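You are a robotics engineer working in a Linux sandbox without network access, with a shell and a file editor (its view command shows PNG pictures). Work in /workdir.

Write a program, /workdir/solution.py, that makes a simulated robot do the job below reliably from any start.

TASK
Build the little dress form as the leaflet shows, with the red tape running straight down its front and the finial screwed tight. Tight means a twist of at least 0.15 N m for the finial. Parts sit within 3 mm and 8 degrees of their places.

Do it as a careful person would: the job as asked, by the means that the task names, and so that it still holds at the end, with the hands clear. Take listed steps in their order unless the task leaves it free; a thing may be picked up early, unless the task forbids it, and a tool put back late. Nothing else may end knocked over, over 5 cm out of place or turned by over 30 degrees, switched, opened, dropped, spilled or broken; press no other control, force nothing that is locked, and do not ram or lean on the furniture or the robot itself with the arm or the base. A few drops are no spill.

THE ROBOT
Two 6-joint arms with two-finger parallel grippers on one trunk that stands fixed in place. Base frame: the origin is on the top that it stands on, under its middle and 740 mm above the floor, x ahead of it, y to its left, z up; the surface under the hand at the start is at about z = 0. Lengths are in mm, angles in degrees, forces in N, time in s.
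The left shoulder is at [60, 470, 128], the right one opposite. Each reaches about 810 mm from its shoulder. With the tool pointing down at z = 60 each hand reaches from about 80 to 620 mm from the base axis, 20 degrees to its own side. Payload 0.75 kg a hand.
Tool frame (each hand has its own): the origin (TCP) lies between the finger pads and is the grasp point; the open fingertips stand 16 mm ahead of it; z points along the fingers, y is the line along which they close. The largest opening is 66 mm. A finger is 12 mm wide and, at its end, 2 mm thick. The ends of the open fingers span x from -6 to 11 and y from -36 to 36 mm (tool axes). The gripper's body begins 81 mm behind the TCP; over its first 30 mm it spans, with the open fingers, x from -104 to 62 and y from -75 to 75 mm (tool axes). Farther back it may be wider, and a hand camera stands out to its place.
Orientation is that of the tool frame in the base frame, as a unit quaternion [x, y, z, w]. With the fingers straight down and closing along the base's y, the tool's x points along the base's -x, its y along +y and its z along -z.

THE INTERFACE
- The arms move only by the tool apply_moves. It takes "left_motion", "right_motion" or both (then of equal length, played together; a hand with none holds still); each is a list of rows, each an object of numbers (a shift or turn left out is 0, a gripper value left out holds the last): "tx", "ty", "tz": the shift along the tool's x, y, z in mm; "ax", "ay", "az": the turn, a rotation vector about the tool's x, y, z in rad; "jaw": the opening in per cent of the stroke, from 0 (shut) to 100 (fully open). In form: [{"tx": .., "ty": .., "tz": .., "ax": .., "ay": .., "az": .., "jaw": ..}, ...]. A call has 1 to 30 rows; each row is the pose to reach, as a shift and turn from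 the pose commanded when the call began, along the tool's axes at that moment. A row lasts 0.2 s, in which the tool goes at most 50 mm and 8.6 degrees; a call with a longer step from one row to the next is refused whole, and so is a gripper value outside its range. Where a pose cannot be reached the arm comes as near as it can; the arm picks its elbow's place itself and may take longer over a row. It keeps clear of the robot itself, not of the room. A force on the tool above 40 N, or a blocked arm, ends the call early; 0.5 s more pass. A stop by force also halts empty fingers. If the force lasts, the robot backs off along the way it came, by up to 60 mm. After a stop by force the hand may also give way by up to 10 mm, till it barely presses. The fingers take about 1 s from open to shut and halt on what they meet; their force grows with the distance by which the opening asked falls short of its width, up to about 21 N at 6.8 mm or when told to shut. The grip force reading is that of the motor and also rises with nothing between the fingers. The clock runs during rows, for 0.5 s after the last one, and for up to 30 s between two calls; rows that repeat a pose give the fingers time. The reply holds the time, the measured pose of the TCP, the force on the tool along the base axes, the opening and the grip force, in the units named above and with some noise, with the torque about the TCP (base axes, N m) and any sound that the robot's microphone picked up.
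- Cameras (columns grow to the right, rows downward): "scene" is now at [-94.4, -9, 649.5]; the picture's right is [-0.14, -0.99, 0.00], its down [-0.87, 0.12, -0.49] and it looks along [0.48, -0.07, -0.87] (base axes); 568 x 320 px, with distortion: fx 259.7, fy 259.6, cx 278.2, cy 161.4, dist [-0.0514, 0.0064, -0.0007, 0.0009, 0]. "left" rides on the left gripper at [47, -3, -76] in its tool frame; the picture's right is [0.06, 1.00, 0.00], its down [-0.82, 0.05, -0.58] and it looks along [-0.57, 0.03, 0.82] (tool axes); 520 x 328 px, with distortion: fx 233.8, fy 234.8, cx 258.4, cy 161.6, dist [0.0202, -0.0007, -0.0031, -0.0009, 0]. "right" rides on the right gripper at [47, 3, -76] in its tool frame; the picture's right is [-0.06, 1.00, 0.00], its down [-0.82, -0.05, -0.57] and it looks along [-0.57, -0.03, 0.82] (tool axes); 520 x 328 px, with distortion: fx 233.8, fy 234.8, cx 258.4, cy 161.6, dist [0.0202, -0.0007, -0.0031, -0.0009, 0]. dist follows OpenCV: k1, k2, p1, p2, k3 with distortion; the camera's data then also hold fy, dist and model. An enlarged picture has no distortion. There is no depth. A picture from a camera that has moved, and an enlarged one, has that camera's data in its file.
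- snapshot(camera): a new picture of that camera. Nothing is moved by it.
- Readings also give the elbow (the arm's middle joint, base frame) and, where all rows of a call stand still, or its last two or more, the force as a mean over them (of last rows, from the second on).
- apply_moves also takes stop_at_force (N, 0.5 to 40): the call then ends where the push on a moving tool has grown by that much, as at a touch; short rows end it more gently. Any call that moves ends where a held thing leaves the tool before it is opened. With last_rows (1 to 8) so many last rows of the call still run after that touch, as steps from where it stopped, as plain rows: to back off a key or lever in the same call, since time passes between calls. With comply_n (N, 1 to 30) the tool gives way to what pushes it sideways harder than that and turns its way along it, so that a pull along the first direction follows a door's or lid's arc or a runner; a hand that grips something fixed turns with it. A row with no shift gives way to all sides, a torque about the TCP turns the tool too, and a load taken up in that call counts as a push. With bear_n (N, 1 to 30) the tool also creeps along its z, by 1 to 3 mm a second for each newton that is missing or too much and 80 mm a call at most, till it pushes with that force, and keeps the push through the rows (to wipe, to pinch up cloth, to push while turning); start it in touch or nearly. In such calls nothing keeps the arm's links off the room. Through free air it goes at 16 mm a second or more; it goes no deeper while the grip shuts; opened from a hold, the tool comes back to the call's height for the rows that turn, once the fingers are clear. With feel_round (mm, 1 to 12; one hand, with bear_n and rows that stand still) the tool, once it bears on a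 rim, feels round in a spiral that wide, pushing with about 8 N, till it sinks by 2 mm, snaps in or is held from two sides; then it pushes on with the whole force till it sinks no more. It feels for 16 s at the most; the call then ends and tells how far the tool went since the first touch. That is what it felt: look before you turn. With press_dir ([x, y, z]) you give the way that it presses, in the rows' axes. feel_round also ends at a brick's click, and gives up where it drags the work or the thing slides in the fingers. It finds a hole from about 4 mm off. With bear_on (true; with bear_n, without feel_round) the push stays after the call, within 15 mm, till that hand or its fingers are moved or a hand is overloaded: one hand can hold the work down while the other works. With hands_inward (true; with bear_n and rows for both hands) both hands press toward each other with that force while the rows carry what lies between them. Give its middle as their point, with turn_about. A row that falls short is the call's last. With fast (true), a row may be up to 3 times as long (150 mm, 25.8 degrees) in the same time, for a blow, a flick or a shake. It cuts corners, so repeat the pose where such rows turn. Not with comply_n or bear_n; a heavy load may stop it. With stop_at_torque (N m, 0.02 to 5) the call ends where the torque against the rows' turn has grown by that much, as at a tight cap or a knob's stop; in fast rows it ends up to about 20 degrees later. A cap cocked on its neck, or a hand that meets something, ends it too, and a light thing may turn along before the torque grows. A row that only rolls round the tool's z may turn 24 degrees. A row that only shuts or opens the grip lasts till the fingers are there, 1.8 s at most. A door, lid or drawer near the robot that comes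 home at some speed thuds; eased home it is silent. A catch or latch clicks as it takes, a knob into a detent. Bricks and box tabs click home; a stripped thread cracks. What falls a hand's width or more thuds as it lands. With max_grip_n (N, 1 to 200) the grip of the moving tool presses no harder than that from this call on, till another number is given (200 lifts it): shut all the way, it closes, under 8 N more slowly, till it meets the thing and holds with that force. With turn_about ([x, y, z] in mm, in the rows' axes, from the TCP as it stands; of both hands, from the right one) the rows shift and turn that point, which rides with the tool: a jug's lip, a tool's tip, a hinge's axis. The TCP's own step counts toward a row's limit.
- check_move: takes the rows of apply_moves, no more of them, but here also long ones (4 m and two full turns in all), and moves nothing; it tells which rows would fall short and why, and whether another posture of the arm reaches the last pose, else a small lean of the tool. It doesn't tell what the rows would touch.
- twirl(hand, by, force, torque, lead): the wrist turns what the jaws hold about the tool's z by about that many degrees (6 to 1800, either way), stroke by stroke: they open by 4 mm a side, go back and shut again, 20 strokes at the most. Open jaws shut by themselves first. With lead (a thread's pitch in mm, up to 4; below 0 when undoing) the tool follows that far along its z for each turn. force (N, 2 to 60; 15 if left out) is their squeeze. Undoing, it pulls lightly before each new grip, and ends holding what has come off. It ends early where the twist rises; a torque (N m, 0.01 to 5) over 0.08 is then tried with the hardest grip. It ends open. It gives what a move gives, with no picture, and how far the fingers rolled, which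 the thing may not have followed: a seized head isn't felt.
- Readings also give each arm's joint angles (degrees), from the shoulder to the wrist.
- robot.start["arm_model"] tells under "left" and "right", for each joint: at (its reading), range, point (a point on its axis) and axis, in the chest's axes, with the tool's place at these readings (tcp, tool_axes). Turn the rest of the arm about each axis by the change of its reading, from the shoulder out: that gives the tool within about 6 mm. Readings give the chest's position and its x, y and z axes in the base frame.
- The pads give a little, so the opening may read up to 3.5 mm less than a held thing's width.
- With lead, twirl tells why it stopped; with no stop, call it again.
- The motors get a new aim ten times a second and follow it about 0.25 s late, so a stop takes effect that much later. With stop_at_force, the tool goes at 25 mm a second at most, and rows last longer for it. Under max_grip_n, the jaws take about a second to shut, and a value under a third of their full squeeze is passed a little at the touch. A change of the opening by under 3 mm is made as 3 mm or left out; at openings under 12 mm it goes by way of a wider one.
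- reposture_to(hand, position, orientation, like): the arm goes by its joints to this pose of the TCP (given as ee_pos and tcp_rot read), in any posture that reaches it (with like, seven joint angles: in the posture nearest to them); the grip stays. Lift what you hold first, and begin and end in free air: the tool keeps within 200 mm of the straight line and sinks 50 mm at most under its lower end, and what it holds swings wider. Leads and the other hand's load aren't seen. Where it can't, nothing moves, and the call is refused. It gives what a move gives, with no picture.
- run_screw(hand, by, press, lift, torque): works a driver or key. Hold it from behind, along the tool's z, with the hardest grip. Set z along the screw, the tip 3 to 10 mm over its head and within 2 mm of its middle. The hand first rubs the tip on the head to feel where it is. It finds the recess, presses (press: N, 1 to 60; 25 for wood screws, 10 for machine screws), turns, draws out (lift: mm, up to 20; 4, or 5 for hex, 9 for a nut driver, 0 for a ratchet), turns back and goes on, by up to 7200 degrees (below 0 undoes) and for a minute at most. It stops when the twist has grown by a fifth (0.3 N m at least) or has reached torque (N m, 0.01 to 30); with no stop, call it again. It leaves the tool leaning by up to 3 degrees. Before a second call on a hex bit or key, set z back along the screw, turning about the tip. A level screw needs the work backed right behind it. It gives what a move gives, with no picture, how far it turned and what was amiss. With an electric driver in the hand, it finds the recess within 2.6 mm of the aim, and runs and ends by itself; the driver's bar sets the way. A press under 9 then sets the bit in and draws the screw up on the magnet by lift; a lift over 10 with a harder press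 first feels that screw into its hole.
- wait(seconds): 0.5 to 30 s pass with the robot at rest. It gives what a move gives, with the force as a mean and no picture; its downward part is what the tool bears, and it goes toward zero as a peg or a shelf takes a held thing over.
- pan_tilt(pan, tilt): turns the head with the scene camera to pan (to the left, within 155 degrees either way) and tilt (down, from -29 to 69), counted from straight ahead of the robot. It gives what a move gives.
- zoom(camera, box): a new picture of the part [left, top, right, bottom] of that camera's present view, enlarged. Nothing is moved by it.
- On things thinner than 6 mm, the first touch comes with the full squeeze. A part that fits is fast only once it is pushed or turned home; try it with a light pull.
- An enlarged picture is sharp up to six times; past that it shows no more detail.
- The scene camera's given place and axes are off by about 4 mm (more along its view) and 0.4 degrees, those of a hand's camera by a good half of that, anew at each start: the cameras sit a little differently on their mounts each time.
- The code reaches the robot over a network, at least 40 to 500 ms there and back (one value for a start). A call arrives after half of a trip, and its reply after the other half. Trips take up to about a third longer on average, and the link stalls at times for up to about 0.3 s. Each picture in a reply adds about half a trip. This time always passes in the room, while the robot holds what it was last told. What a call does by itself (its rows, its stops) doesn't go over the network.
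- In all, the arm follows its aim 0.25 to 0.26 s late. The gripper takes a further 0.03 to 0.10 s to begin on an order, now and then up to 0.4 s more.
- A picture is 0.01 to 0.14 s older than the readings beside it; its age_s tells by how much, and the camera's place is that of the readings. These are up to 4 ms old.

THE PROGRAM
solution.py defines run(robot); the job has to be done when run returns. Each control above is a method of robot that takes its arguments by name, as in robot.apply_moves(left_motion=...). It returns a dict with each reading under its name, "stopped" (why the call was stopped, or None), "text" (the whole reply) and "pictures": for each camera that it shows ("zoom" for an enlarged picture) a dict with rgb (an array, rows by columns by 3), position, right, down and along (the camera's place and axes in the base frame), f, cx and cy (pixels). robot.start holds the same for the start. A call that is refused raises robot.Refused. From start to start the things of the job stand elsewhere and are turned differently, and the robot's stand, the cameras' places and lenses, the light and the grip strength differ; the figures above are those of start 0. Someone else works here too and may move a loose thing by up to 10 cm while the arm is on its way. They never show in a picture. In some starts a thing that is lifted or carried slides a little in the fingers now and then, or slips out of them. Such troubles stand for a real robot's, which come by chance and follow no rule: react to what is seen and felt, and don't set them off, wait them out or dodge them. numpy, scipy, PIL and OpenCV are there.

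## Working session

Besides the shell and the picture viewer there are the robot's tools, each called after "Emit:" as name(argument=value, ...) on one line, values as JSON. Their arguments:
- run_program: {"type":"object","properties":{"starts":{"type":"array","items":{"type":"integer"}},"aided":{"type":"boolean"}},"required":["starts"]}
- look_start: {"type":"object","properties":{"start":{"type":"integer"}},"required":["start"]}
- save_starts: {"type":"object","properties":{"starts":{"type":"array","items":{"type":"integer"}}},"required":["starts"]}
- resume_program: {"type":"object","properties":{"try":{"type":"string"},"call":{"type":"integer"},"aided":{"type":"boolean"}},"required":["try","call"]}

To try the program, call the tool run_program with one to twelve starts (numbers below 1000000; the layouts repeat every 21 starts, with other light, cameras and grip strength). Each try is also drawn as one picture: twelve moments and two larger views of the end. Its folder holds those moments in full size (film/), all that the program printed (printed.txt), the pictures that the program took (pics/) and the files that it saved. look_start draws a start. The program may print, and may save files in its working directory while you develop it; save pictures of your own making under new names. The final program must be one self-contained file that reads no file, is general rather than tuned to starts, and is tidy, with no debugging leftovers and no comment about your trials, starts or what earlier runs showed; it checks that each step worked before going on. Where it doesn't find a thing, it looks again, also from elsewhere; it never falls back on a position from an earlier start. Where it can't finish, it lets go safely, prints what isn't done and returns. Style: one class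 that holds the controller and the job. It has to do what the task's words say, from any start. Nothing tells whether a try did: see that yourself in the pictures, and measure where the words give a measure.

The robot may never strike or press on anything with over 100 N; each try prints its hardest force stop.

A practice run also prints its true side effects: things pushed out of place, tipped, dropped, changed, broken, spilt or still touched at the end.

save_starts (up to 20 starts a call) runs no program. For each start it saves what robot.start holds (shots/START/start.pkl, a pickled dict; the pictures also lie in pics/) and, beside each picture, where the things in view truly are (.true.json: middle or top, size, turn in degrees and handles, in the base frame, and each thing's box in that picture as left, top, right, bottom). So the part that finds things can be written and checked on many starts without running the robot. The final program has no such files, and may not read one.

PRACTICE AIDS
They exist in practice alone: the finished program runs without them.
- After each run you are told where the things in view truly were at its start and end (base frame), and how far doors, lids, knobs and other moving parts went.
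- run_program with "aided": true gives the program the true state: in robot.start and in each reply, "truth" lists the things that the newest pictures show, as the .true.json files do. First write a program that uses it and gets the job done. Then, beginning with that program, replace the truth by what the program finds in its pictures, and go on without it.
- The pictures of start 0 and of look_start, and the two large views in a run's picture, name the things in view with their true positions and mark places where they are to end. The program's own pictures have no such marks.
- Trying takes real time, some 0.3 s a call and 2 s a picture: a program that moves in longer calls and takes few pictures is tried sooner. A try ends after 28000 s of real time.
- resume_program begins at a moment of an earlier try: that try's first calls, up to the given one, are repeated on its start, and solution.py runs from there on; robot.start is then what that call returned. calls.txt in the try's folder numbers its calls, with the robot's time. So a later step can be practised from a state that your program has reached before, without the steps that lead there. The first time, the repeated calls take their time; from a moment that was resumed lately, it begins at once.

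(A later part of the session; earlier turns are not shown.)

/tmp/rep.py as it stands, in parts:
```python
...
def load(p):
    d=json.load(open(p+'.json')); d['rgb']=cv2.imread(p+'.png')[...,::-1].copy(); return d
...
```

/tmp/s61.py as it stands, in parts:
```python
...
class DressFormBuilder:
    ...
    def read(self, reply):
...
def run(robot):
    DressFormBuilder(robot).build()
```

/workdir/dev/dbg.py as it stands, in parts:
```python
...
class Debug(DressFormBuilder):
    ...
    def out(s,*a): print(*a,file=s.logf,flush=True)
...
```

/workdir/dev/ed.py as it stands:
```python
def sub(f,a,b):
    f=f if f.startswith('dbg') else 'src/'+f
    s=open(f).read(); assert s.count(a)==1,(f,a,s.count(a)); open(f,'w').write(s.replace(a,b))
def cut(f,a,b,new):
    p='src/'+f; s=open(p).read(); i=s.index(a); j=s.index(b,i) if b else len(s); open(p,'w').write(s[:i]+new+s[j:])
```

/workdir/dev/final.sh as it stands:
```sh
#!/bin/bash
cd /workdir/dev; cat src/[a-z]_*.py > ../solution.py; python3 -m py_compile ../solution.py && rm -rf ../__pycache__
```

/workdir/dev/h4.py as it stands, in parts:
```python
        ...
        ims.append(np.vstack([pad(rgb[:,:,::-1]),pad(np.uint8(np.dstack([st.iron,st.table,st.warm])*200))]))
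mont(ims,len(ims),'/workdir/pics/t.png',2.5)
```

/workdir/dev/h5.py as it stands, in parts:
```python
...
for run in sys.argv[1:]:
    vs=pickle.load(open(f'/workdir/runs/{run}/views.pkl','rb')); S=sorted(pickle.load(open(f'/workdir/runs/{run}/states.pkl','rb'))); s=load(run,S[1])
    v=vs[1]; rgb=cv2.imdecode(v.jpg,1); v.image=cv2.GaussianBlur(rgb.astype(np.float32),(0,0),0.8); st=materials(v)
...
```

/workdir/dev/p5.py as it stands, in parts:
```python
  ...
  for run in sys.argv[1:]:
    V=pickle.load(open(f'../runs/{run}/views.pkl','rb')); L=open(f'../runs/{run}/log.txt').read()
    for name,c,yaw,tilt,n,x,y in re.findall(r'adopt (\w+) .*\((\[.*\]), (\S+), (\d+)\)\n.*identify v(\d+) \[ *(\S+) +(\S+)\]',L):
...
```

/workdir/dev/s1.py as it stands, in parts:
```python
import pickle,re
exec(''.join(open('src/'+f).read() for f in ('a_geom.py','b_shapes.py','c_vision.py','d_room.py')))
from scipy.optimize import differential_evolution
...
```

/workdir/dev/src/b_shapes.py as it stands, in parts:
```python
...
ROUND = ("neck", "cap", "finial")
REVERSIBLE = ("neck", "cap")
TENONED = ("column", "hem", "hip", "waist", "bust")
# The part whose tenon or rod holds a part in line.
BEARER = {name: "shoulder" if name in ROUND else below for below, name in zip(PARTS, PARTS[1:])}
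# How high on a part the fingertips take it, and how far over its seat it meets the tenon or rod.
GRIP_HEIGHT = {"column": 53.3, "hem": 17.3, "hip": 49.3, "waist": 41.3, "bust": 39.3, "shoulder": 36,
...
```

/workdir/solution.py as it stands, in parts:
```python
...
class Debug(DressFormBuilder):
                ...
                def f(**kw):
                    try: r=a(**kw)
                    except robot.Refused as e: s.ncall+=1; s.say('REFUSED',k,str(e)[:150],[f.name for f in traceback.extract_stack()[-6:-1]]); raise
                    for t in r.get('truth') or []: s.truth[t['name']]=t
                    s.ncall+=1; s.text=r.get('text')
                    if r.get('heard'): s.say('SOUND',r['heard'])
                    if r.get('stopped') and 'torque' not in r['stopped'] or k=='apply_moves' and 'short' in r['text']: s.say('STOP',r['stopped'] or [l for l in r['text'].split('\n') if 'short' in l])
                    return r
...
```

```bash
cd /workdir; grep -E "identify.*\] neck" runs/065_start426/log.txt | cut -c1-60; grep -E "identify.*\] neck" runs/065_start424/log.txt | cut -c1-60; python - <<'E'
import pickle,cv2,numpy as np,re
def crops(run,ns):
    V=pickle.load(open(f'runs/{run}/views.pkl','rb')); out=[]
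    for n in ns:
        i=cv2.imdecode(V[n].jpg,1)[...,::-1]; h,w=i.shape[:2]
        c=cv2.resize(i[h//2-48:h//2+48,w//2-48:w//2+48],(330,330),interpolation=cv2.INTER_CUBIC).copy()
        cv2.putText(c,f'{run[-3:]} v{n}',(5,20),0,0.6,(0,0,0),2); out.append(c)
    return out
def necks(run): return [int(m) for m in re.findall(r'identify v(\d+) \[[^]]*\] neck',open(f'runs/{run}/log.txt').read())]
a=crops('065_start426',[178,187,196,205]); b=crops('065_start426',necks('065_start426'))+crops('065_start424',necks('065_start424')[-1:])
cv2.imwrite('pics/t.png',np.vstack([np.hstack(a),np.hstack(b[:4])]))
E
```

```text
[15] identify v8 [  31. -284.] neck:0.88/1.0
[309] identify v134 [ 252. -212.] neck:0.91/-0.0 neck:0.91/-
[342] identify v143 [ 254. -205.] neck:0.83/1.0 neck:0.77/-0
[14] identify v7 [  73. -152.] neck:0.84/1.0 finial:0.28/1.0
[260] identify v124 [122. -81.] neck:0.95/0.0 neck:0.95/0.0 
[294] identify v133 [ 106. -118.] neck:0.88/1.0 neck:0.53/-0
```

View /workdir/pics/t.png

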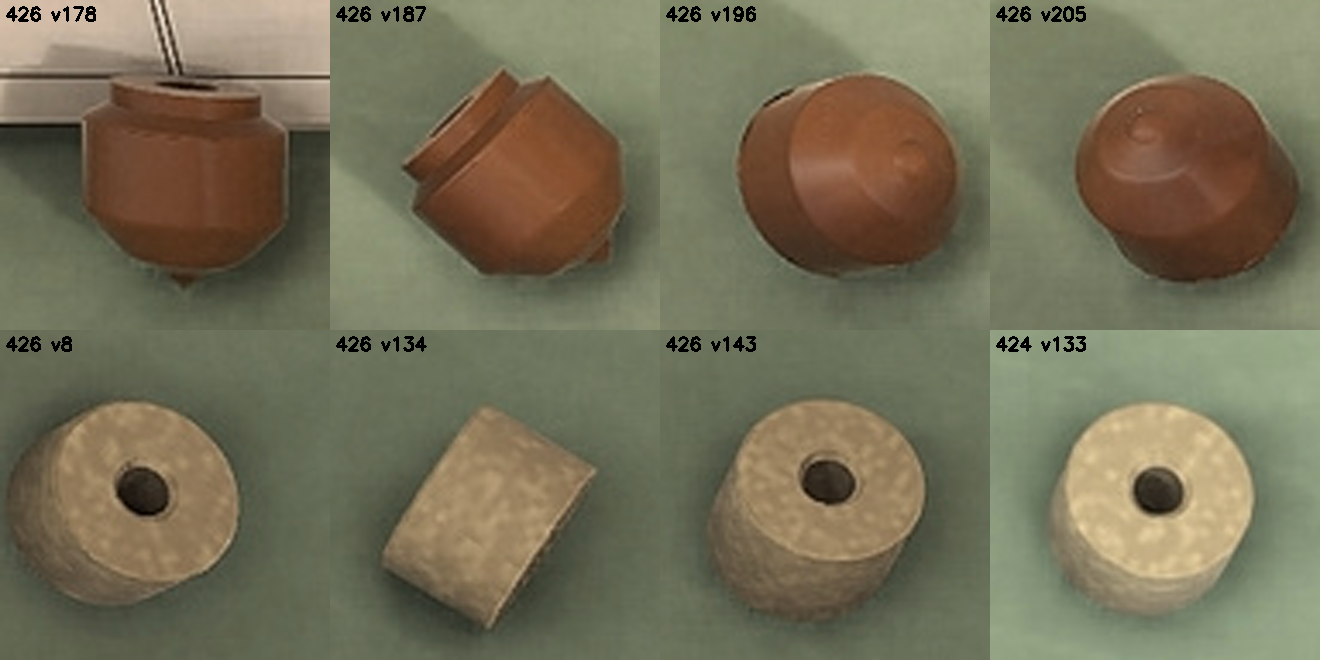

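```bash
cd /workdir/dev; python - <<'E'
from ed import *
sub('b_shapes.py','''REVERSIBLE = ("neck", "cap")
TENONED = ("column", "hem", "hip", "waist", "bust")
''','''TENONED = ("column", "hem", "hip", "waist", "bust")
# The parts that are alike from both ends.
REVERSIBLE = ("neck", "cap")
''')
E
./final.sh; diff final_061.py ../solution.py; awk 'length>120' ../solution.py; md5sum ../solution.py; df -h /workdir | tail -1
```

```text
194a195,196
> # The parts that are alike from both ends.
> REVERSIBLE = ("neck", "cap")
529c531
<     """The ways in which a part can lie when something props it up; neck and cap are alike from both ends."""
---
>     """The ways in which a part can lie when something props it up."""
531c533
<     return [laid(name, down) for down in downs if down[2] < 0.1 or name not in ("neck", "cap")]
---
>     return [laid(name, down) for down in downs if down[2] < 0.1 or name not in REVERSIBLE]
591c593,597
<     """Fits a part from each pose with its doubt, and gives the likeliest outcome; upright ones are preferred."""
---
>     """Fits a part from each pose with its doubt, and gives the likeliest outcome.
> 
>     Upright poses are preferred. A fit that tips far from where it began is mistrusted, as a flat
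>     part has the same outline when it is tipped to the other side of the line of sight.
>     """
595c601,604
<         score = likeness(view, stuff, name, fit, known) - 0.03 * (T[2, 2] < 0.99) if fit else 0
---
>         if fit is None:
>             continue
>         tipped = norm((camera @ fit.pose - T)[2, :3])
>         score = likeness(view, stuff, name, fit, known) - 0.03 * (T[2, 2] < 0.99) - 0.4 * max(tipped - 20 * DEG, 0)
764a774,778
> def hand_height(tool):
>     """The gap between the table and the gripper's body or camera."""
>     return (carry(tool, HAND_BALLS[:, :3])[:, 2] - HAND_BALLS[:, 3]).min()
> 
> 
1605c1619
<             if tool[2, 2] > -0.45 or abs(tool[2, 1]) > 0.5:
---
>             if tool[2, 2] > -0.45 or abs(tool[2, 1]) > 0.5 or hand_height(tool) < 8:
1670c1684
<             if (carry(part @ grip, HAND_BALLS[:, :3])[:, 2] - HAND_BALLS[:, 3]).min() < 8:
---
>             if hand_height(part @ grip) < 8:
1684a1699,1700
>         if name in REVERSIBLE and self.place(name)[2, 2] < 0:
>             self.rebase(name, lambda x: self.place(name, x) @ shift(z=BODY_HEIGHT[name]) @ turn(0, np.pi), (name,))
1704,1705c1720,1722
<         self.failed_grips.append(self.posture(hand, self.place(name) @ grip))
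<         self.travel(hand, self.posture(hand, self.place(name) @ grip @ shift(z=-60)))
---
>         planned = self.place(name) @ grip
>         self.failed_grips.append(self.posture(hand, planned))
>         self.travel(hand, self.posture(hand, planned @ shift(z=-60)))
1710a1728,1730
>             tool = self.place(name) @ grip
>             if norm(between(planned, tool)[3:]) > 15 * DEG or hand_height(tool) < 3:
>                 raise Setback(f"the {name} lies otherwise than it seemed")
1712c1732
<                 self.glide(hand, self.place(name) @ grip @ shift(z=-back), 12)
---
>                 self.glide(hand, tool @ shift(z=-back), 12)
1714c1734
<         spot = shift(*carry(self.place(name) @ grip, TIP))
---
>         spot = shift(*carry(tool, TIP))
296c44b4a45765e0212694f3a62e36c8  ../solution.py
/dev/vda        252G  9.8G   72G  13% /
```

Emit:
run_program(starts=[442,444,446,451,452,453,454,455,456,458])

```text
start 442: the program ran to its end; ended at 1089 s after 610 calls; force stops 0; side effects: none; picture: runs/066_start442/film.png
truly, at the start (base frame, mm): turned column middle [182.0, 210.0, 32.0], turned -21.0 degrees; hem plate middle [35.0, -219.0, 14.0], turned 106.0 degrees; hip section middle [225.0, 82.0, 30.0], turned -119.0 degrees; waist section middle [237.0, -184.0, 26.0], turned 31.0 degrees; bust section middle [325.0, 22.0, 25.0], turned -62.0 degrees; shoulder section middle [348.0, -120.0, 33.0], turned -96.0 degrees; neck piece middle [94.0, 116.0, 9.0], turned -83.0 degrees; neck cap middle [-13.0, 198.0, 5.0], turned 22.0 degrees; finial middle [149.0, 371.0, 15.0], turned 159.0 degrees; iron foot middle [180.0, -50.0, 17.0], turned -90.0 degrees; leaflet middle [498.0, 239.0, 133.0], turned -93.0 degrees
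truly, at the end (base frame, mm): turned column middle [180.0, -50.0, 54.0], turned 92.0 degrees; hem plate middle [180.0, -50.0, 88.0], turned 95.0 degrees; hip section middle [182.0, -50.0, 120.0], turned -87.0 degrees; waist section middle [180.0, -50.0, 164.0], turned -89.0 degrees; bust section middle [178.0, -50.0, 202.0], turned -89.0 degrees; shoulder section middle [180.0, -49.0, 249.0], turned -91.0 degrees; neck piece middle [181.0, -49.0, 256.0], turned -100.0 degrees; neck cap middle [181.0, -49.0, 269.0], turned -51.0 degrees; finial middle [180.0, -49.0, 288.0], turned 15.0 degrees; leaflet middle [498.0, 239.0, 133.0], turned -93.0 degrees
The dress form is built, its finial tightened with 0.24 N m.

start 444: the program ran to its end; ended at 1063 s after 628 calls; force stops 0; side effects: none; picture: runs/066_start444/film.png
truly, at the start (base frame, mm): turned column middle [247.0, 211.0, 32.0], turned -164.0 degrees; hem plate middle [3.0, -173.0, 14.0], turned 78.0 degrees; hip section middle [345.0, -90.0, 30.0], turned 148.0 degrees; waist section middle [138.0, -238.0, 26.0], turned 137.0 degrees; bust section middle [124.0, 134.0, 25.0], turned -21.0 degrees; shoulder section middle [351.0, -385.0, 33.0], turned 94.0 degrees; neck piece middle [73.0, -327.0, 9.0], turned -179.0 degrees; neck cap middle [341.0, 68.0, 5.0], turned 111.0 degrees; finial middle [61.0, 289.0, 15.0], turned -166.0 degrees; iron foot middle [180.0, -50.0, 17.0], turned -90.0 degrees; leaflet middle [498.0, 201.0, 133.0], turned -85.0 degrees
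truly, at the end (base frame, mm): turned column middle [180.0, -50.0, 54.0], turned -90.0 degrees; hem plate middle [180.0, -50.0, 88.0], turned -90.0 degrees; hip section middle [182.0, -50.0, 120.0], turned -92.0 degrees; waist section middle [181.0, -50.0, 164.0], turned -94.0 degrees; bust section middle [178.0, -49.0, 202.0], turned -93.0 degrees; shoulder section middle [180.0, -49.0, 249.0], turned -91.0 degrees; neck piece middle [181.0, -50.0, 256.0], turned 17.0 degrees; neck cap middle [181.0, -50.0, 269.0], turned 85.0 degrees; finial middle [180.0, -49.0, 288.0], turned 101.0 degrees; leaflet middle [498.0, 201.0, 133.0], turned -85.0 degrees
The dress form is built, its finial tightened with 0.22 N m.

start 446: the program ran to its end; ended at 1345 s after 709 calls; force stops 0; side effects: none; picture: runs/066_start446/film.png
truly, at the start (base frame, mm): turned column middle [321.0, 204.0, 32.0], turned 141.0 degrees; hem plate middle [19.0, -140.0, 14.0], turned 166.0 degrees; hip section middle [196.0, 198.0, 30.0], turned -171.0 degrees; waist section middle [252.0, -397.0, 26.0], turned -32.0 degrees; bust section middle [330.0, 53.0, 25.0], turned 30.0 degrees; shoulder section middle [190.0, -286.0, 33.0], turned 61.0 degrees; neck piece middle [25.0, -338.0, 9.0], turned -142.0 degrees; neck cap middle [116.0, 222.0, 5.0], turned 92.0 degrees; finial middle [100.0, 119.0, 15.0], turned -141.0 degrees; leaflet middle [505.0, 184.0, 133.0], turned -87.0 degrees; iron foot middle [180.0, -50.0, 17.0], turned -90.0 degrees
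truly, at the end (base frame, mm): turned column middle [180.0, -50.0, 54.0], turned 91.0 degrees; hem plate middle [181.0, -50.0, 88.0], turned -89.0 degrees; hip section middle [182.0, -50.0, 120.0], turned -91.0 degrees; waist section middle [181.0, -50.0, 164.0], turned -94.0 degrees; bust section middle [178.0, -50.0, 202.0], turned -92.0 degrees; shoulder section middle [179.0, -50.0, 249.0], turned -91.0 degrees; neck piece middle [180.0, -50.0, 256.0], turned 79.0 degrees; neck cap middle [181.0, -51.0, 269.0], turned 88.0 degrees; finial middle [180.0, -50.0, 288.0], turned -102.0 degrees; leaflet middle [505.0, 184.0, 133.0], turned -87.0 degrees
The dress form is built, its finial tightened with 0.23 N m.

start 451: the program ran to its end; ended at 1072 s after 685 calls; force stops 0; side effects: none; picture: runs/066_start451/film.png
truly, at the start (base frame, mm): turned column middle [280.0, 226.0, 32.0], turned 126.0 degrees; hem plate middle [123.0, -326.0, 14.0], turned -44.0 degrees; hip section middle [150.0, 295.0, 30.0], turned 4.0 degrees; waist section middle [59.0, -122.0, 26.0], turned 134.0 degrees; bust section middle [184.0, 190.0, 25.0], turned -109.0 degrees; shoulder section middle [273.0, -76.0, 33.0], turned -99.0 degrees; neck piece middle [169.0, -107.0, 9.0], turned -99.0 degrees; neck cap middle [44.0, 318.0, 5.0], turned -66.0 degrees; finial middle [265.0, 418.0, 15.0], turned -86.0 degrees; leaflet middle [446.0, 210.0, 133.0], turned -84.0 degrees; iron foot middle [180.0, 50.0, 17.0], turned -90.0 degrees
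truly, at the end (base frame, mm): turned column middle [180.0, 50.0, 54.0], turned 92.0 degrees; hem plate middle [180.0, 50.0, 88.0], turned 94.0 degrees; hip section middle [182.0, 50.0, 120.0], turned -88.0 degrees; waist section middle [180.0, 50.0, 164.0], turned -91.0 degrees; bust section middle [177.0, 50.0, 202.0], turned -92.0 degrees; shoulder section middle [179.0, 49.0, 249.0], turned -90.0 degrees; neck piece middle [180.0, 49.0, 256.0], turned -154.0 degrees; neck cap middle [179.0, 50.0, 269.0], turned 159.0 degrees; finial middle [180.0, 49.0, 288.0], turned 137.0 degrees; leaflet middle [446.0, 210.0, 133.0], turned -84.0 degrees
The dress form is built, its finial tightened with 0.20 N m.

start 452: the program ran to its end; ended at 1395 s after 712 calls; force stops 0; side effects: none; picture: runs/066_start452/film.png
truly, at the start (base frame, mm): turned column middle [278.0, -23.0, 32.0], turned -168.0 degrees; hem plate middle [188.0, -204.0, 14.0], turned -120.0 degrees; hip section middle [19.0, 303.0, 30.0], turned 2.0 degrees; waist section middle [213.0, -89.0, 26.0], turned 175.0 degrees; bust section middle [365.0, 94.0, 25.0], turned -61.0 degrees; shoulder section middle [370.0, -90.0, 33.0], turned 28.0 degrees; neck piece middle [88.0, -235.0, 9.0], turned -133.0 degrees; neck cap middle [112.0, 354.0, 5.0], turned 48.0 degrees; finial middle [309.0, 379.0, 15.0], turned 21.0 degrees; leaflet middle [443.0, 417.0, 133.0], turned -90.0 degrees; iron foot middle [180.0, 100.0, 17.0], turned -90.0 degrees
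truly, at the end (base frame, mm): turned column middle [180.0, 100.0, 54.0], turned -87.0 degrees; hem plate middle [180.0, 100.0, 88.0], turned -85.0 degrees; hip section middle [182.0, 100.0, 120.0], turned -86.0 degrees; waist section middle [180.0, 100.0, 164.0], turned -88.0 degrees; bust section middle [177.0, 100.0, 202.0], turned -89.0 degrees; shoulder section middle [179.0, 100.0, 249.0], turned -90.0 degrees; neck piece middle [180.0, 101.0, 256.0], turned 75.0 degrees; neck cap middle [180.0, 100.0, 269.0], turned 123.0 degrees; finial middle [180.0, 100.0, 288.0], turned 106.0 degrees; leaflet middle [443.0, 417.0, 133.0], turned -90.0 degrees
The dress form is built, its finial tightened with 0.24 N m.

start 453: the program ran to its end; ended at 1092 s after 698 calls; force stops 0; side effects: none; picture: runs/066_start453/film.png
truly, at the start (base frame, mm): turned column middle [137.0, 330.0, 32.0], turned -140.0 degrees; hem plate middle [174.0, -370.0, 14.0], turned -1.0 degrees; hip section middle [134.0, 186.0, 30.0], turned -16.0 degrees; waist section middle [65.0, -285.0, 26.0], turned -147.0 degrees; bust section middle [202.0, 96.0, 25.0], turned 162.0 degrees; shoulder section middle [236.0, -223.0, 33.0], turned -134.0 degrees; neck piece middle [66.0, -128.0, 9.0], turned 13.0 degrees; neck cap middle [10.0, 113.0, 5.0], turned -137.0 degrees; finial middle [43.0, 290.0, 15.0], turned -40.0 degrees; leaflet middle [489.0, 156.0, 133.0], turned -89.0 degrees
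truly, at the end (base frame, mm): turned column middle [180.0, -50.0, 54.0], turned 90.0 degrees; hem plate middle [179.0, -49.0, 88.0], turned 91.0 degrees; hip section middle [181.0, -49.0, 120.0], turned -91.0 degrees; waist section middle [180.0, -49.0, 164.0], turned -94.0 degrees; bust section middle [177.0, -49.0, 202.0], turned -92.0 degrees; shoulder section middle [179.0, -50.0, 249.0], turned -90.0 degrees; neck piece middle [180.0, -49.0, 256.0], turned -100.0 degrees; neck cap middle [180.0, -49.0, 269.0], turned -153.0 degrees; finial middle [179.0, -50.0, 288.0], turned 151.0 degrees; leaflet middle [489.0, 156.0, 133.0], turned -89.0 degrees
The dress form is built, its finial tightened with 0.22 N m.

start 454: the program ran to its end; ended at 1162 s after 598 calls; force stops 0; side effects: none; picture: runs/066_start454/film.png
truly, at the start (base frame, mm): turned column middle [260.0, 275.0, 32.0], turned 3.0 degrees; hem plate middle [259.0, -257.0, 14.0], turned -80.0 degrees; hip section middle [63.0, 290.0, 30.0], turned 84.0 degrees; waist section middle [109.0, -318.0, 26.0], turned -100.0 degrees; bust section middle [287.0, 143.0, 25.0], turned -63.0 degrees; shoulder section middle [243.0, -427.0, 33.0], turned 95.0 degrees; neck piece middle [374.0, -54.0, 9.0], turned -148.0 degrees; neck cap middle [247.0, 390.0, 5.0], turned 32.0 degrees; finial middle [111.0, 121.0, 15.0], turned 37.0 degrees; leaflet middle [498.0, 211.0, 133.0], turned -88.0 degrees
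truly, at the end (base frame, mm): turned column middle [180.0, -50.0, 54.0], turned -88.0 degrees; hem plate middle [180.0, -50.0, 88.0], turned 95.0 degrees; hip section middle [182.0, -50.0, 120.0], turned -88.0 degrees; waist section middle [180.0, -50.0, 164.0], turned -90.0 degrees; bust section middle [177.0, -50.0, 202.0], turned -91.0 degrees; shoulder section middle [179.0, -50.0, 249.0], turned -91.0 degrees; neck piece middle [179.0, -50.0, 256.0], turned 14.0 degrees; neck cap middle [180.0, -50.0, 269.0], turned 91.0 degrees; finial middle [179.0, -50.0, 288.0], turned 49.0 degrees; leaflet middle [498.0, 211.0, 133.0], turned -88.0 degrees
The dress form is built, its finial tightened with 0.20 N m.

start 455: the program ran to its end; ended at 1242 s after 830 calls; force stops 0; side effects: none; picture: runs/066_start455/film.png
truly, at the start (base frame, mm): turned column middle [31.0, 308.0, 32.0], turned -26.0 degrees; hem plate middle [255.0, -285.0, 14.0], turned 138.0 degrees; hip section middle [43.0, 167.0, 30.0], turned 37.0 degrees; waist section middle [18.0, -229.0, 26.0], turned 21.0 degrees; bust section middle [326.0, -149.0, 25.0], turned -179.0 degrees; shoulder section middle [364.0, -294.0, 33.0], turned -83.0 degrees; neck piece middle [64.0, -81.0, 9.0], turned 53.0 degrees; neck cap middle [236.0, 140.0, 5.0], turned -170.0 degrees; finial middle [181.0, 285.0, 15.0], turned 78.0 degrees; leaflet middle [469.0, 173.0, 133.0], turned -99.0 degrees
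truly, at the end (base frame, mm): turned column middle [180.0, -50.0, 54.0], turned -89.0 degrees; hem plate middle [180.0, -50.0, 88.0], turned -88.0 degrees; hip section middle [181.0, -50.0, 120.0], turned -90.0 degrees; waist section middle [180.0, -50.0, 164.0], turned -93.0 degrees; bust section middle [176.0, -50.0, 202.0], turned -92.0 degrees; shoulder section middle [178.0, -50.0, 249.0], turned -90.0 degrees; neck piece middle [179.0, -50.0, 256.0], turned 52.0 degrees; neck cap middle [179.0, -51.0, 269.0], turned 130.0 degrees; finial middle [179.0, -50.0, 288.0], turned -49.0 degrees; leaflet middle [469.0, 173.0, 133.0], turned -99.0 degrees
The dress form is built, its finial tightened with 0.22 N m.

start 456: the program ran to its end; ended at 1060 s after 649 calls; force stops 0; side effects: none; picture: runs/066_start456/film.png
truly, at the start (base frame, mm): turned column middle [223.0, 371.0, 32.0], turned 23.0 degrees; hem plate middle [38.0, -244.0, 14.0], turned 33.0 degrees; hip section middle [245.0, 220.0, 30.0], turned -57.0 degrees; waist section middle [289.0, -121.0, 26.0], turned -94.0 degrees; bust section middle [15.0, 285.0, 25.0], turned -3.0 degrees; shoulder section middle [31.0, -109.0, 33.0], turned -131.0 degrees; neck piece middle [277.0, 26.0, 9.0], turned 40.0 degrees; neck cap middle [246.0, 472.0, 5.0], turned -164.0 degrees; finial middle [97.0, 277.0, 15.0], turned -108.0 degrees; leaflet middle [470.0, 237.0, 133.0], turned -89.0 degrees
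truly, at the end (base frame, mm): turned column middle [180.0, 50.0, 54.0], turned 90.0 degrees; hem plate middle [180.0, 50.0, 88.0], turned -90.0 degrees; hip section middle [182.0, 50.0, 120.0], turned -93.0 degrees; waist section middle [181.0, 50.0, 164.0], turned -95.0 degrees; bust section middle [178.0, 50.0, 202.0], turned -93.0 degrees; shoulder section middle [180.0, 50.0, 249.0], turned -91.0 degrees; neck piece middle [181.0, 50.0, 256.0], turned -127.0 degrees; neck cap middle [180.0, 50.0, 269.0], turned 164.0 degrees; finial middle [180.0, 50.0, 288.0], turned 111.0 degrees; leaflet middle [470.0, 237.0, 133.0], turned -89.0 degrees
The dress form is built, its finial tightened with 0.22 N m.

start 458: the program ran to its end; ended at 1205 s after 737 calls; force stops 0; side effects: none; picture: runs/066_start458/film.png
truly, at the start (base frame, mm): turned column middle [44.0, -96.0, 32.0], turned 90.0 degrees; hem plate middle [74.0, -297.0, 14.0], turned 150.0 degrees; hip section middle [237.0, 181.0, 30.0], turned 107.0 degrees; waist section middle [237.0, -216.0, 26.0], turned 4.0 degrees; bust section middle [303.0, -18.0, 25.0], turned -106.0 degrees; shoulder section middle [345.0, -161.0, 33.0], turned -49.0 degrees; neck piece middle [75.0, -28.0, 9.0], turned 3.0 degrees; neck cap middle [158.0, 172.0, 5.0], turned 160.0 degrees; finial middle [106.0, 267.0, 15.0], turned 139.0 degrees; iron foot middle [180.0, -50.0, 17.0], turned -90.0 degrees; leaflet middle [481.0, 145.0, 133.0], turned -83.0 degrees
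truly, at the end (base frame, mm): turned column middle [180.0, -50.0, 54.0], turned 92.0 degrees; hem plate middle [180.0, -50.0, 88.0], turned 95.0 degrees; hip section middle [182.0, -50.0, 120.0], turned -88.0 degrees; waist section middle [180.0, -50.0, 164.0], turned -90.0 degrees; bust section middle [177.0, -50.0, 202.0], turned -92.0 degrees; shoulder section middle [179.0, -50.0, 249.0], turned -90.0 degrees; neck piece middle [180.0, -51.0, 256.0], turned 176.0 degrees; neck cap middle [180.0, -49.0, 269.0], turned -170.0 degrees; finial middle [180.0, -50.0, 288.0], turned 16.0 degrees; leaflet middle [481.0, 145.0, 133.0], turned -83.0 degrees
The dress form is built, its finial tightened with 0.20 N m.
```

```bash
cd /workdir; md5sum solution.py runs/066_start442/solution.py; ls runs | tail -3; cat > dev/calls.py <<'E'
import sys,glob,re
ab={'apply_moves':'m','snapshot':'s','zoom':'z','check_move':'C','pan_tilt':'P','wait':'w'}
for d in sorted(glob.glob(f'/workdir/runs/{sys.argv[1]}_start*')):
    L=[l.split() for l in open(d+'/calls.txt') if l.strip()]
    segs=[]
    for l in L:
        if l[3]=='check_move' and not (segs and segs[-1][1].strip('C')==''): segs.append([l[0],''])
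        if segs: segs[-1][1]+=ab.get(l[3],'?')
    print('==',d[-3:],len(segs),'picks; wrench rounds',len(re.findall(r'(?:wwm)+',segs[-1][1])))
    for c,s in segs[:-1]:
        if 'P' in s or 'zz' in s or len(s)>56 or 'szmsz' not in s: print('  ',c,s)
    print('   last',segs[-1][0],segs[-1][1][:60], 'zz' in segs[-1][1][:-3], 'P' in segs[-1][1])
E
python dev/calls.py 066; ls runs/066_start442/film; python - <<'E'
import glob,cv2,numpy as np
ims=[]
for d in sorted(glob.glob('/workdir/runs/066_start*')):
    z=sorted(glob.glob(d+'/pics/*_zoom.png'),key=lambda f:int(f.split('/')[-1].split('_')[0]))[-2:]
    a,b=(cv2.imread(f) for f in z); w=a.shape[1]
    c=np.vstack([b[:,w//2-130:w//2+130],a[:,w//2-130:w//2+130]]).copy(); cv2.putText(c,d[-3:],(5,22),0,0.7,(0,0,0),2); ims.append(c)
cv2.imwrite('/workdir/pics/t.png',np.vstack([np.hstack(ims[:5]),np.hstack(ims[5:])]))
E
```

```text
296c44b4a45765e0212694f3a62e36c8  solution.py
296c44b4a45765e0212694f3a62e36c8  runs/066_start442/solution.py
066_start458
sim_start0
sim_start3
== 442 9 picks; wrench rounds 1
   last 404 CCmmsmsmsmmmmmmsmmszmszmmmmmmmmmmmmmmsmmmmmszmmmsmmmmmmmmsmm False False
== 444 9 picks; wrench rounds 1
   last 404 Cmsmsmsmmmmmmsmmszmszmmmmmmmmmmmmmmmsmmmmmszmmmsmmmmmmmmmsmm False False
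== 446 10 picks; wrench rounds 1
   142 CmsmsmsmmmmmmsmmmmmmmzzzzzzzzzPszzszms
   last 461 Cmmsmsmsmmmmmmmmsmmszmszmmmmmmmmmmmmmmmsmmszmmmsmmmmmmmmmsmm False False
== 451 10 picks; wrench rounds 1
   99 CmsmsmsmmmmmmsmmmmmmmmzzzzzzzzzzPszzsz
   179 Cmsmsmsmmmmmmsmmszmszmmmmmmmmmmszmmmmmmmmmszmmmmmmmmmmmmsmmmmmsmm
   last 472 Cmmsmsmsmmmmmmsmmszmszmmmmmmmmmmmmmmmsmmszmmmsmmmmmmmsmmmmmm False False
== 452 10 picks; wrench rounds 1
   99 Cmsmsmsmmmmmmsmmszmszmmmmmmmmmmszmmmmmmmmmmmmsmmmmmsmmzzzzzzzzzz
   325 Cmmmsmsmsmmmmmmsmmszmszmmmmmmmmmmszmszmmmmmmmmmmmmsmmmmmsmm
   384 Cmsmsmsmmmmmmsmmszmszmszmmmmmmmmmmmsmmszmmmmmmmmmmmmmmmmmmmmsmmmmmsmm
   last 497 Cmmmsmsmsmmmmmmsmmszmszmmmmmmmmmmmmmmmsmmszmmmsmmmmmmmsmmmmm False False
== 453 10 picks; wrench rounds 1
   147 CmsmmzzzzzzzzzPszzsz
   last 446 Cmmmsmsmsmmmmmmsmmmszmszmmmmmmmmmmmmmmsmmmmmszmmmsmmmmmmmsmm True False
== 454 9 picks; wrench rounds 1
   last 406 Cmmmsmsmsmmmmmmsmmszmszmmmmmmmmmmmmmmmsmmszmmmsmmmmmmmsmmmmm False False
== 455 11 picks; wrench rounds 3
   106 CmsmsmsmmmmmmsmmmmmmmzzzzzzzzzzPszzsz
   143 CmsmsmsmmmmmmsmmmmmmmzzzzzzzzzzPszzsz
   last 493 Cmmsmsmsmmmmmmsmmmszmszmmmmmmmmmmmmmmsmmmmmszmmmsmmmmmmmsmmm True False
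== 456 10 picks; wrench rounds 1
   222 CmsmsmmzzzzzzzPszzsz
   382 Cmmsmsmsmmmmmmsmmszmszmmmmmmmmmmmsmmszmmmmmmmmmszmmmmmmmmmmmmmmsmmmmms
   last 452 Cmmsmsmsmmmmmmsmmszmszmmmmmmmmmmmmmmsmmszmmmsmmmmmmmsmmmmmmm False False
== 458 11 picks; wrench rounds 2
   57 Cmsmsmsmmmmmmsmmsmmmmmmmmmmms
   127 CCmmsmsmsmmmmmmsmmmmmmmzzzzzzzzzzPszzsz
   last 470 Cmsmsmsmmmmmmsmmszmszmmmmmmmmmmmmmmmsmmmmmszmmmsmmmmmmmsmmmm False False
00_0s.png
01_27s.png
02_70s.png
03_119s.png
04_180s.png
05_253s.png
06_354s.png
07_490s.png
08_674s.png
09_796s.png
10_939s.png
11_1089s.png
```

View /workdir/pics/t.png

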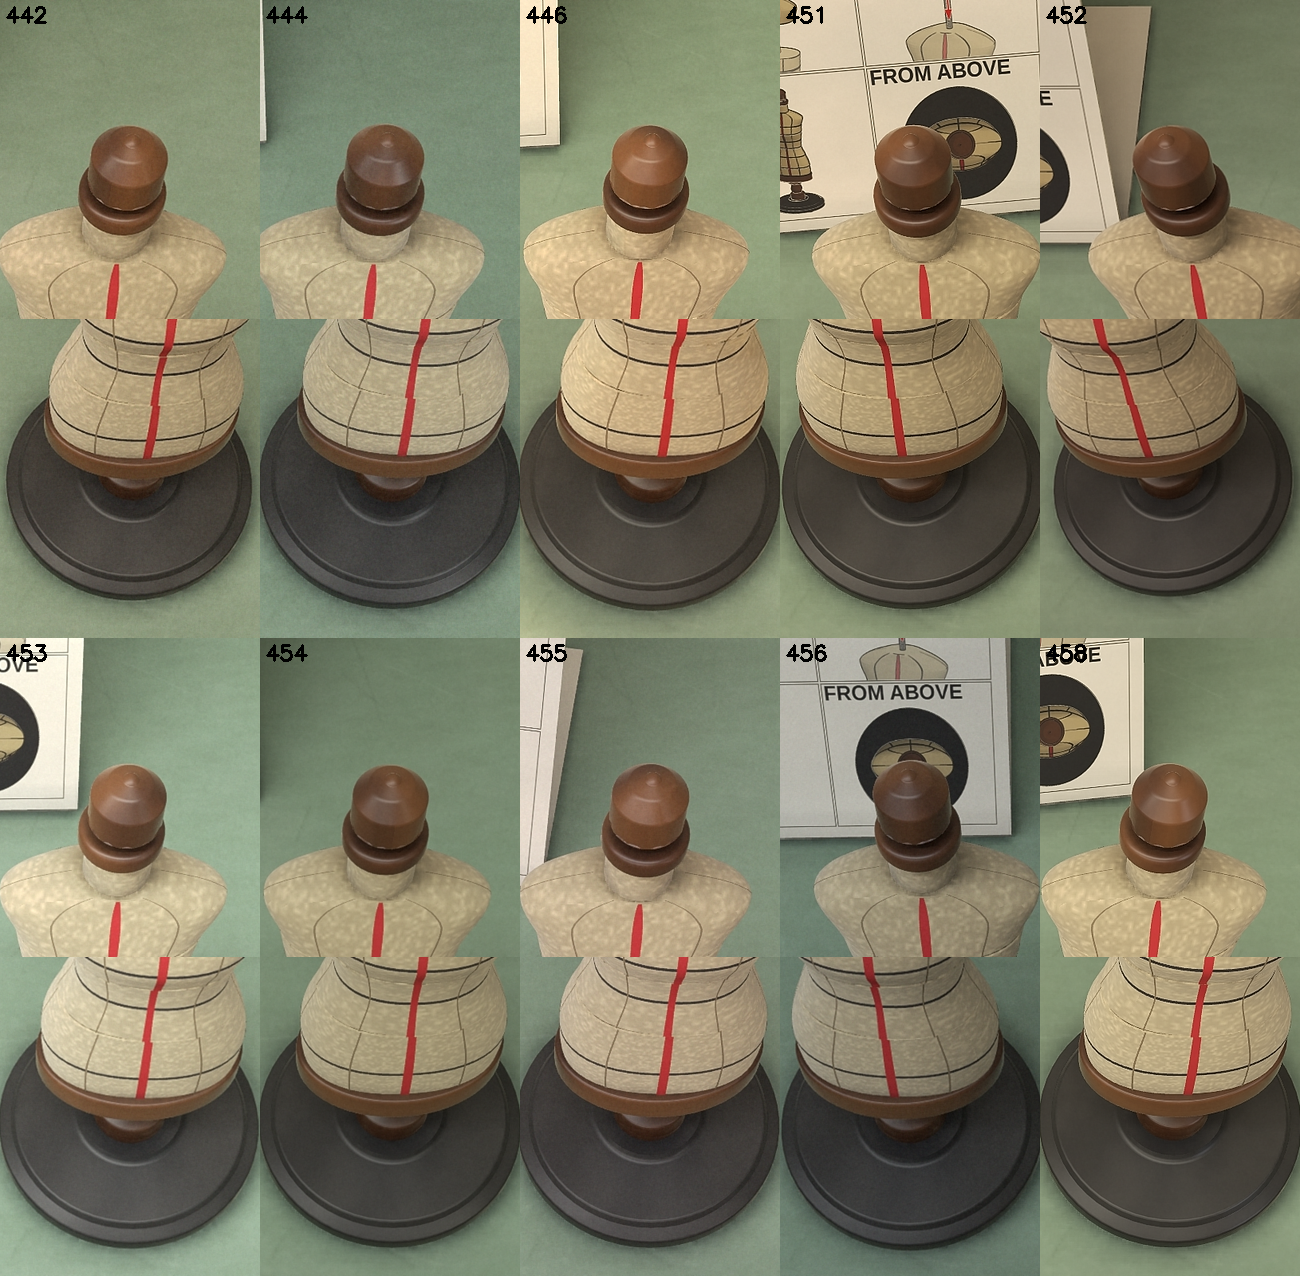

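```bash
cd /workdir; cat > dev/ev.py <<'E'
import glob,cv2,numpy as np
ab={'apply_moves':'m','snapshot':'s','zoom':'z','check_move':'C','pan_tilt':'P','wait':'w'}
def calls(run):
    d=f'/workdir/runs/{run}'
    L=[l.split() for l in open(d+'/calls.txt') if l.strip()]
    P=[f for f in sorted(glob.glob(d+'/pics/*.png'),key=lambda f:int(f.split('/')[-1].split('_')[0])) if not f.split('/')[-1].startswith('000')]
    C=[int(l[0]) for l in L if l[3] in('snapshot','zoom')]
    assert len(P)==len(C),(run,len(P),len(C))
    return ''.join(ab.get(l[3],'?') for l in L),dict(zip(C,P))
def tile(run,c,P):
    i=cv2.resize(cv2.imread(P[c]),(330,200),interpolation=cv2.INTER_AREA); cv2.putText(i,f'{run[-3:]} call {c}',(5,20),0,0.6,(0,255,255),2); return i
def sheet(rows):
    n=max(map(len,rows)); cv2.imwrite('/workdir/pics/t.png',np.vstack([np.hstack(r+[r[0]*0]*(n-len(r))) for r in rows]))
E
cd dev; python - <<'E'
from ev import *
rows=[]
for s,c in ((446,142),(451,99),(455,106),(455,143),(458,127),(453,147),(456,222)):
    run=f'066_start{s}'; S,P=calls(run); z=S.index('zz',c)+1; nxt=S.index('C',z)+1
    before=[k for k in P if c<k<z]; sc=[k for k in P if z<k<nxt and 'scene' in P[k]]; zs=[k for k in P if z<k<nxt and 'zoom' in P[k]]
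    rows.append([tile(run,k,P) for k in (before[0],before[-1],sc[-1],zs[-1])])
sheet(rows)
for s in (452,453,455):
    S,P=calls(f'066_start{s}')
    if s==452: print(s,S[135:215])
    else:
        c=S.rindex('C'); print(s,c+1,S.index('zz',c)+1,S[c:])
E
```

```text
452 mmmmmmmmsmmmmmsmmzzzzzzzzzzCmsmsmsmmmmmmmsmszmszmmmmmmmmmmmmsmmmmmsCmmsmsmsmmmmm
453 446 642 Cmmmsmsmsmmmmmmsmmmszmszmmmmmmmmmmmmmmsmmmmmszmmmsmmmmmmmsmmmmmmmmmsmmmmmmmsmmmmmmmmmmsmmmmmmmsmmmmmmmsmmmmmmmmmsmmmmmmmsmmmmmmmmsmmmmmmmsmmmmmmmsmmmmmmmsmmmmmmmsmmmmmmmsmmmmmmmmmmsmmmmmmmszmmmmmmzzmmmszmmmszmmmmwwmwwmwwmwwmwwmwwmwwmwwmwwmmszmmmmmmmmmzz
455 493 803 Cmmsmsmsmmmmmmsmmmszmszmmmmmmmmmmmmmmsmmmmmszmmmsmmmmmmmsmmmmmmmsmmmmmmmsmmmmmmmsmmmmmmmmmsmmmmmmmsmmmmmmmsmmmmmmmmmmsmmmmmmmmmsmmmmmmmmmsmmmmmmmszmmmwwmwwmwwmwwmwwmwwmwwmwwmwwmwwmwwmwwmwwmmmmmsmmmmmmmsmmmmmmmsmmmmmmmsmmmmmmmmszmmmmwwmwwmwwmwwmwwmwwmwwmwwmwwmmmmmszmmmwwmwwmwwmwwmwwmwwmwwmwwmwwmwwmwwmmszmmmmmmzzmmmszmmmszmmmszmmmmmmmmmzz
```

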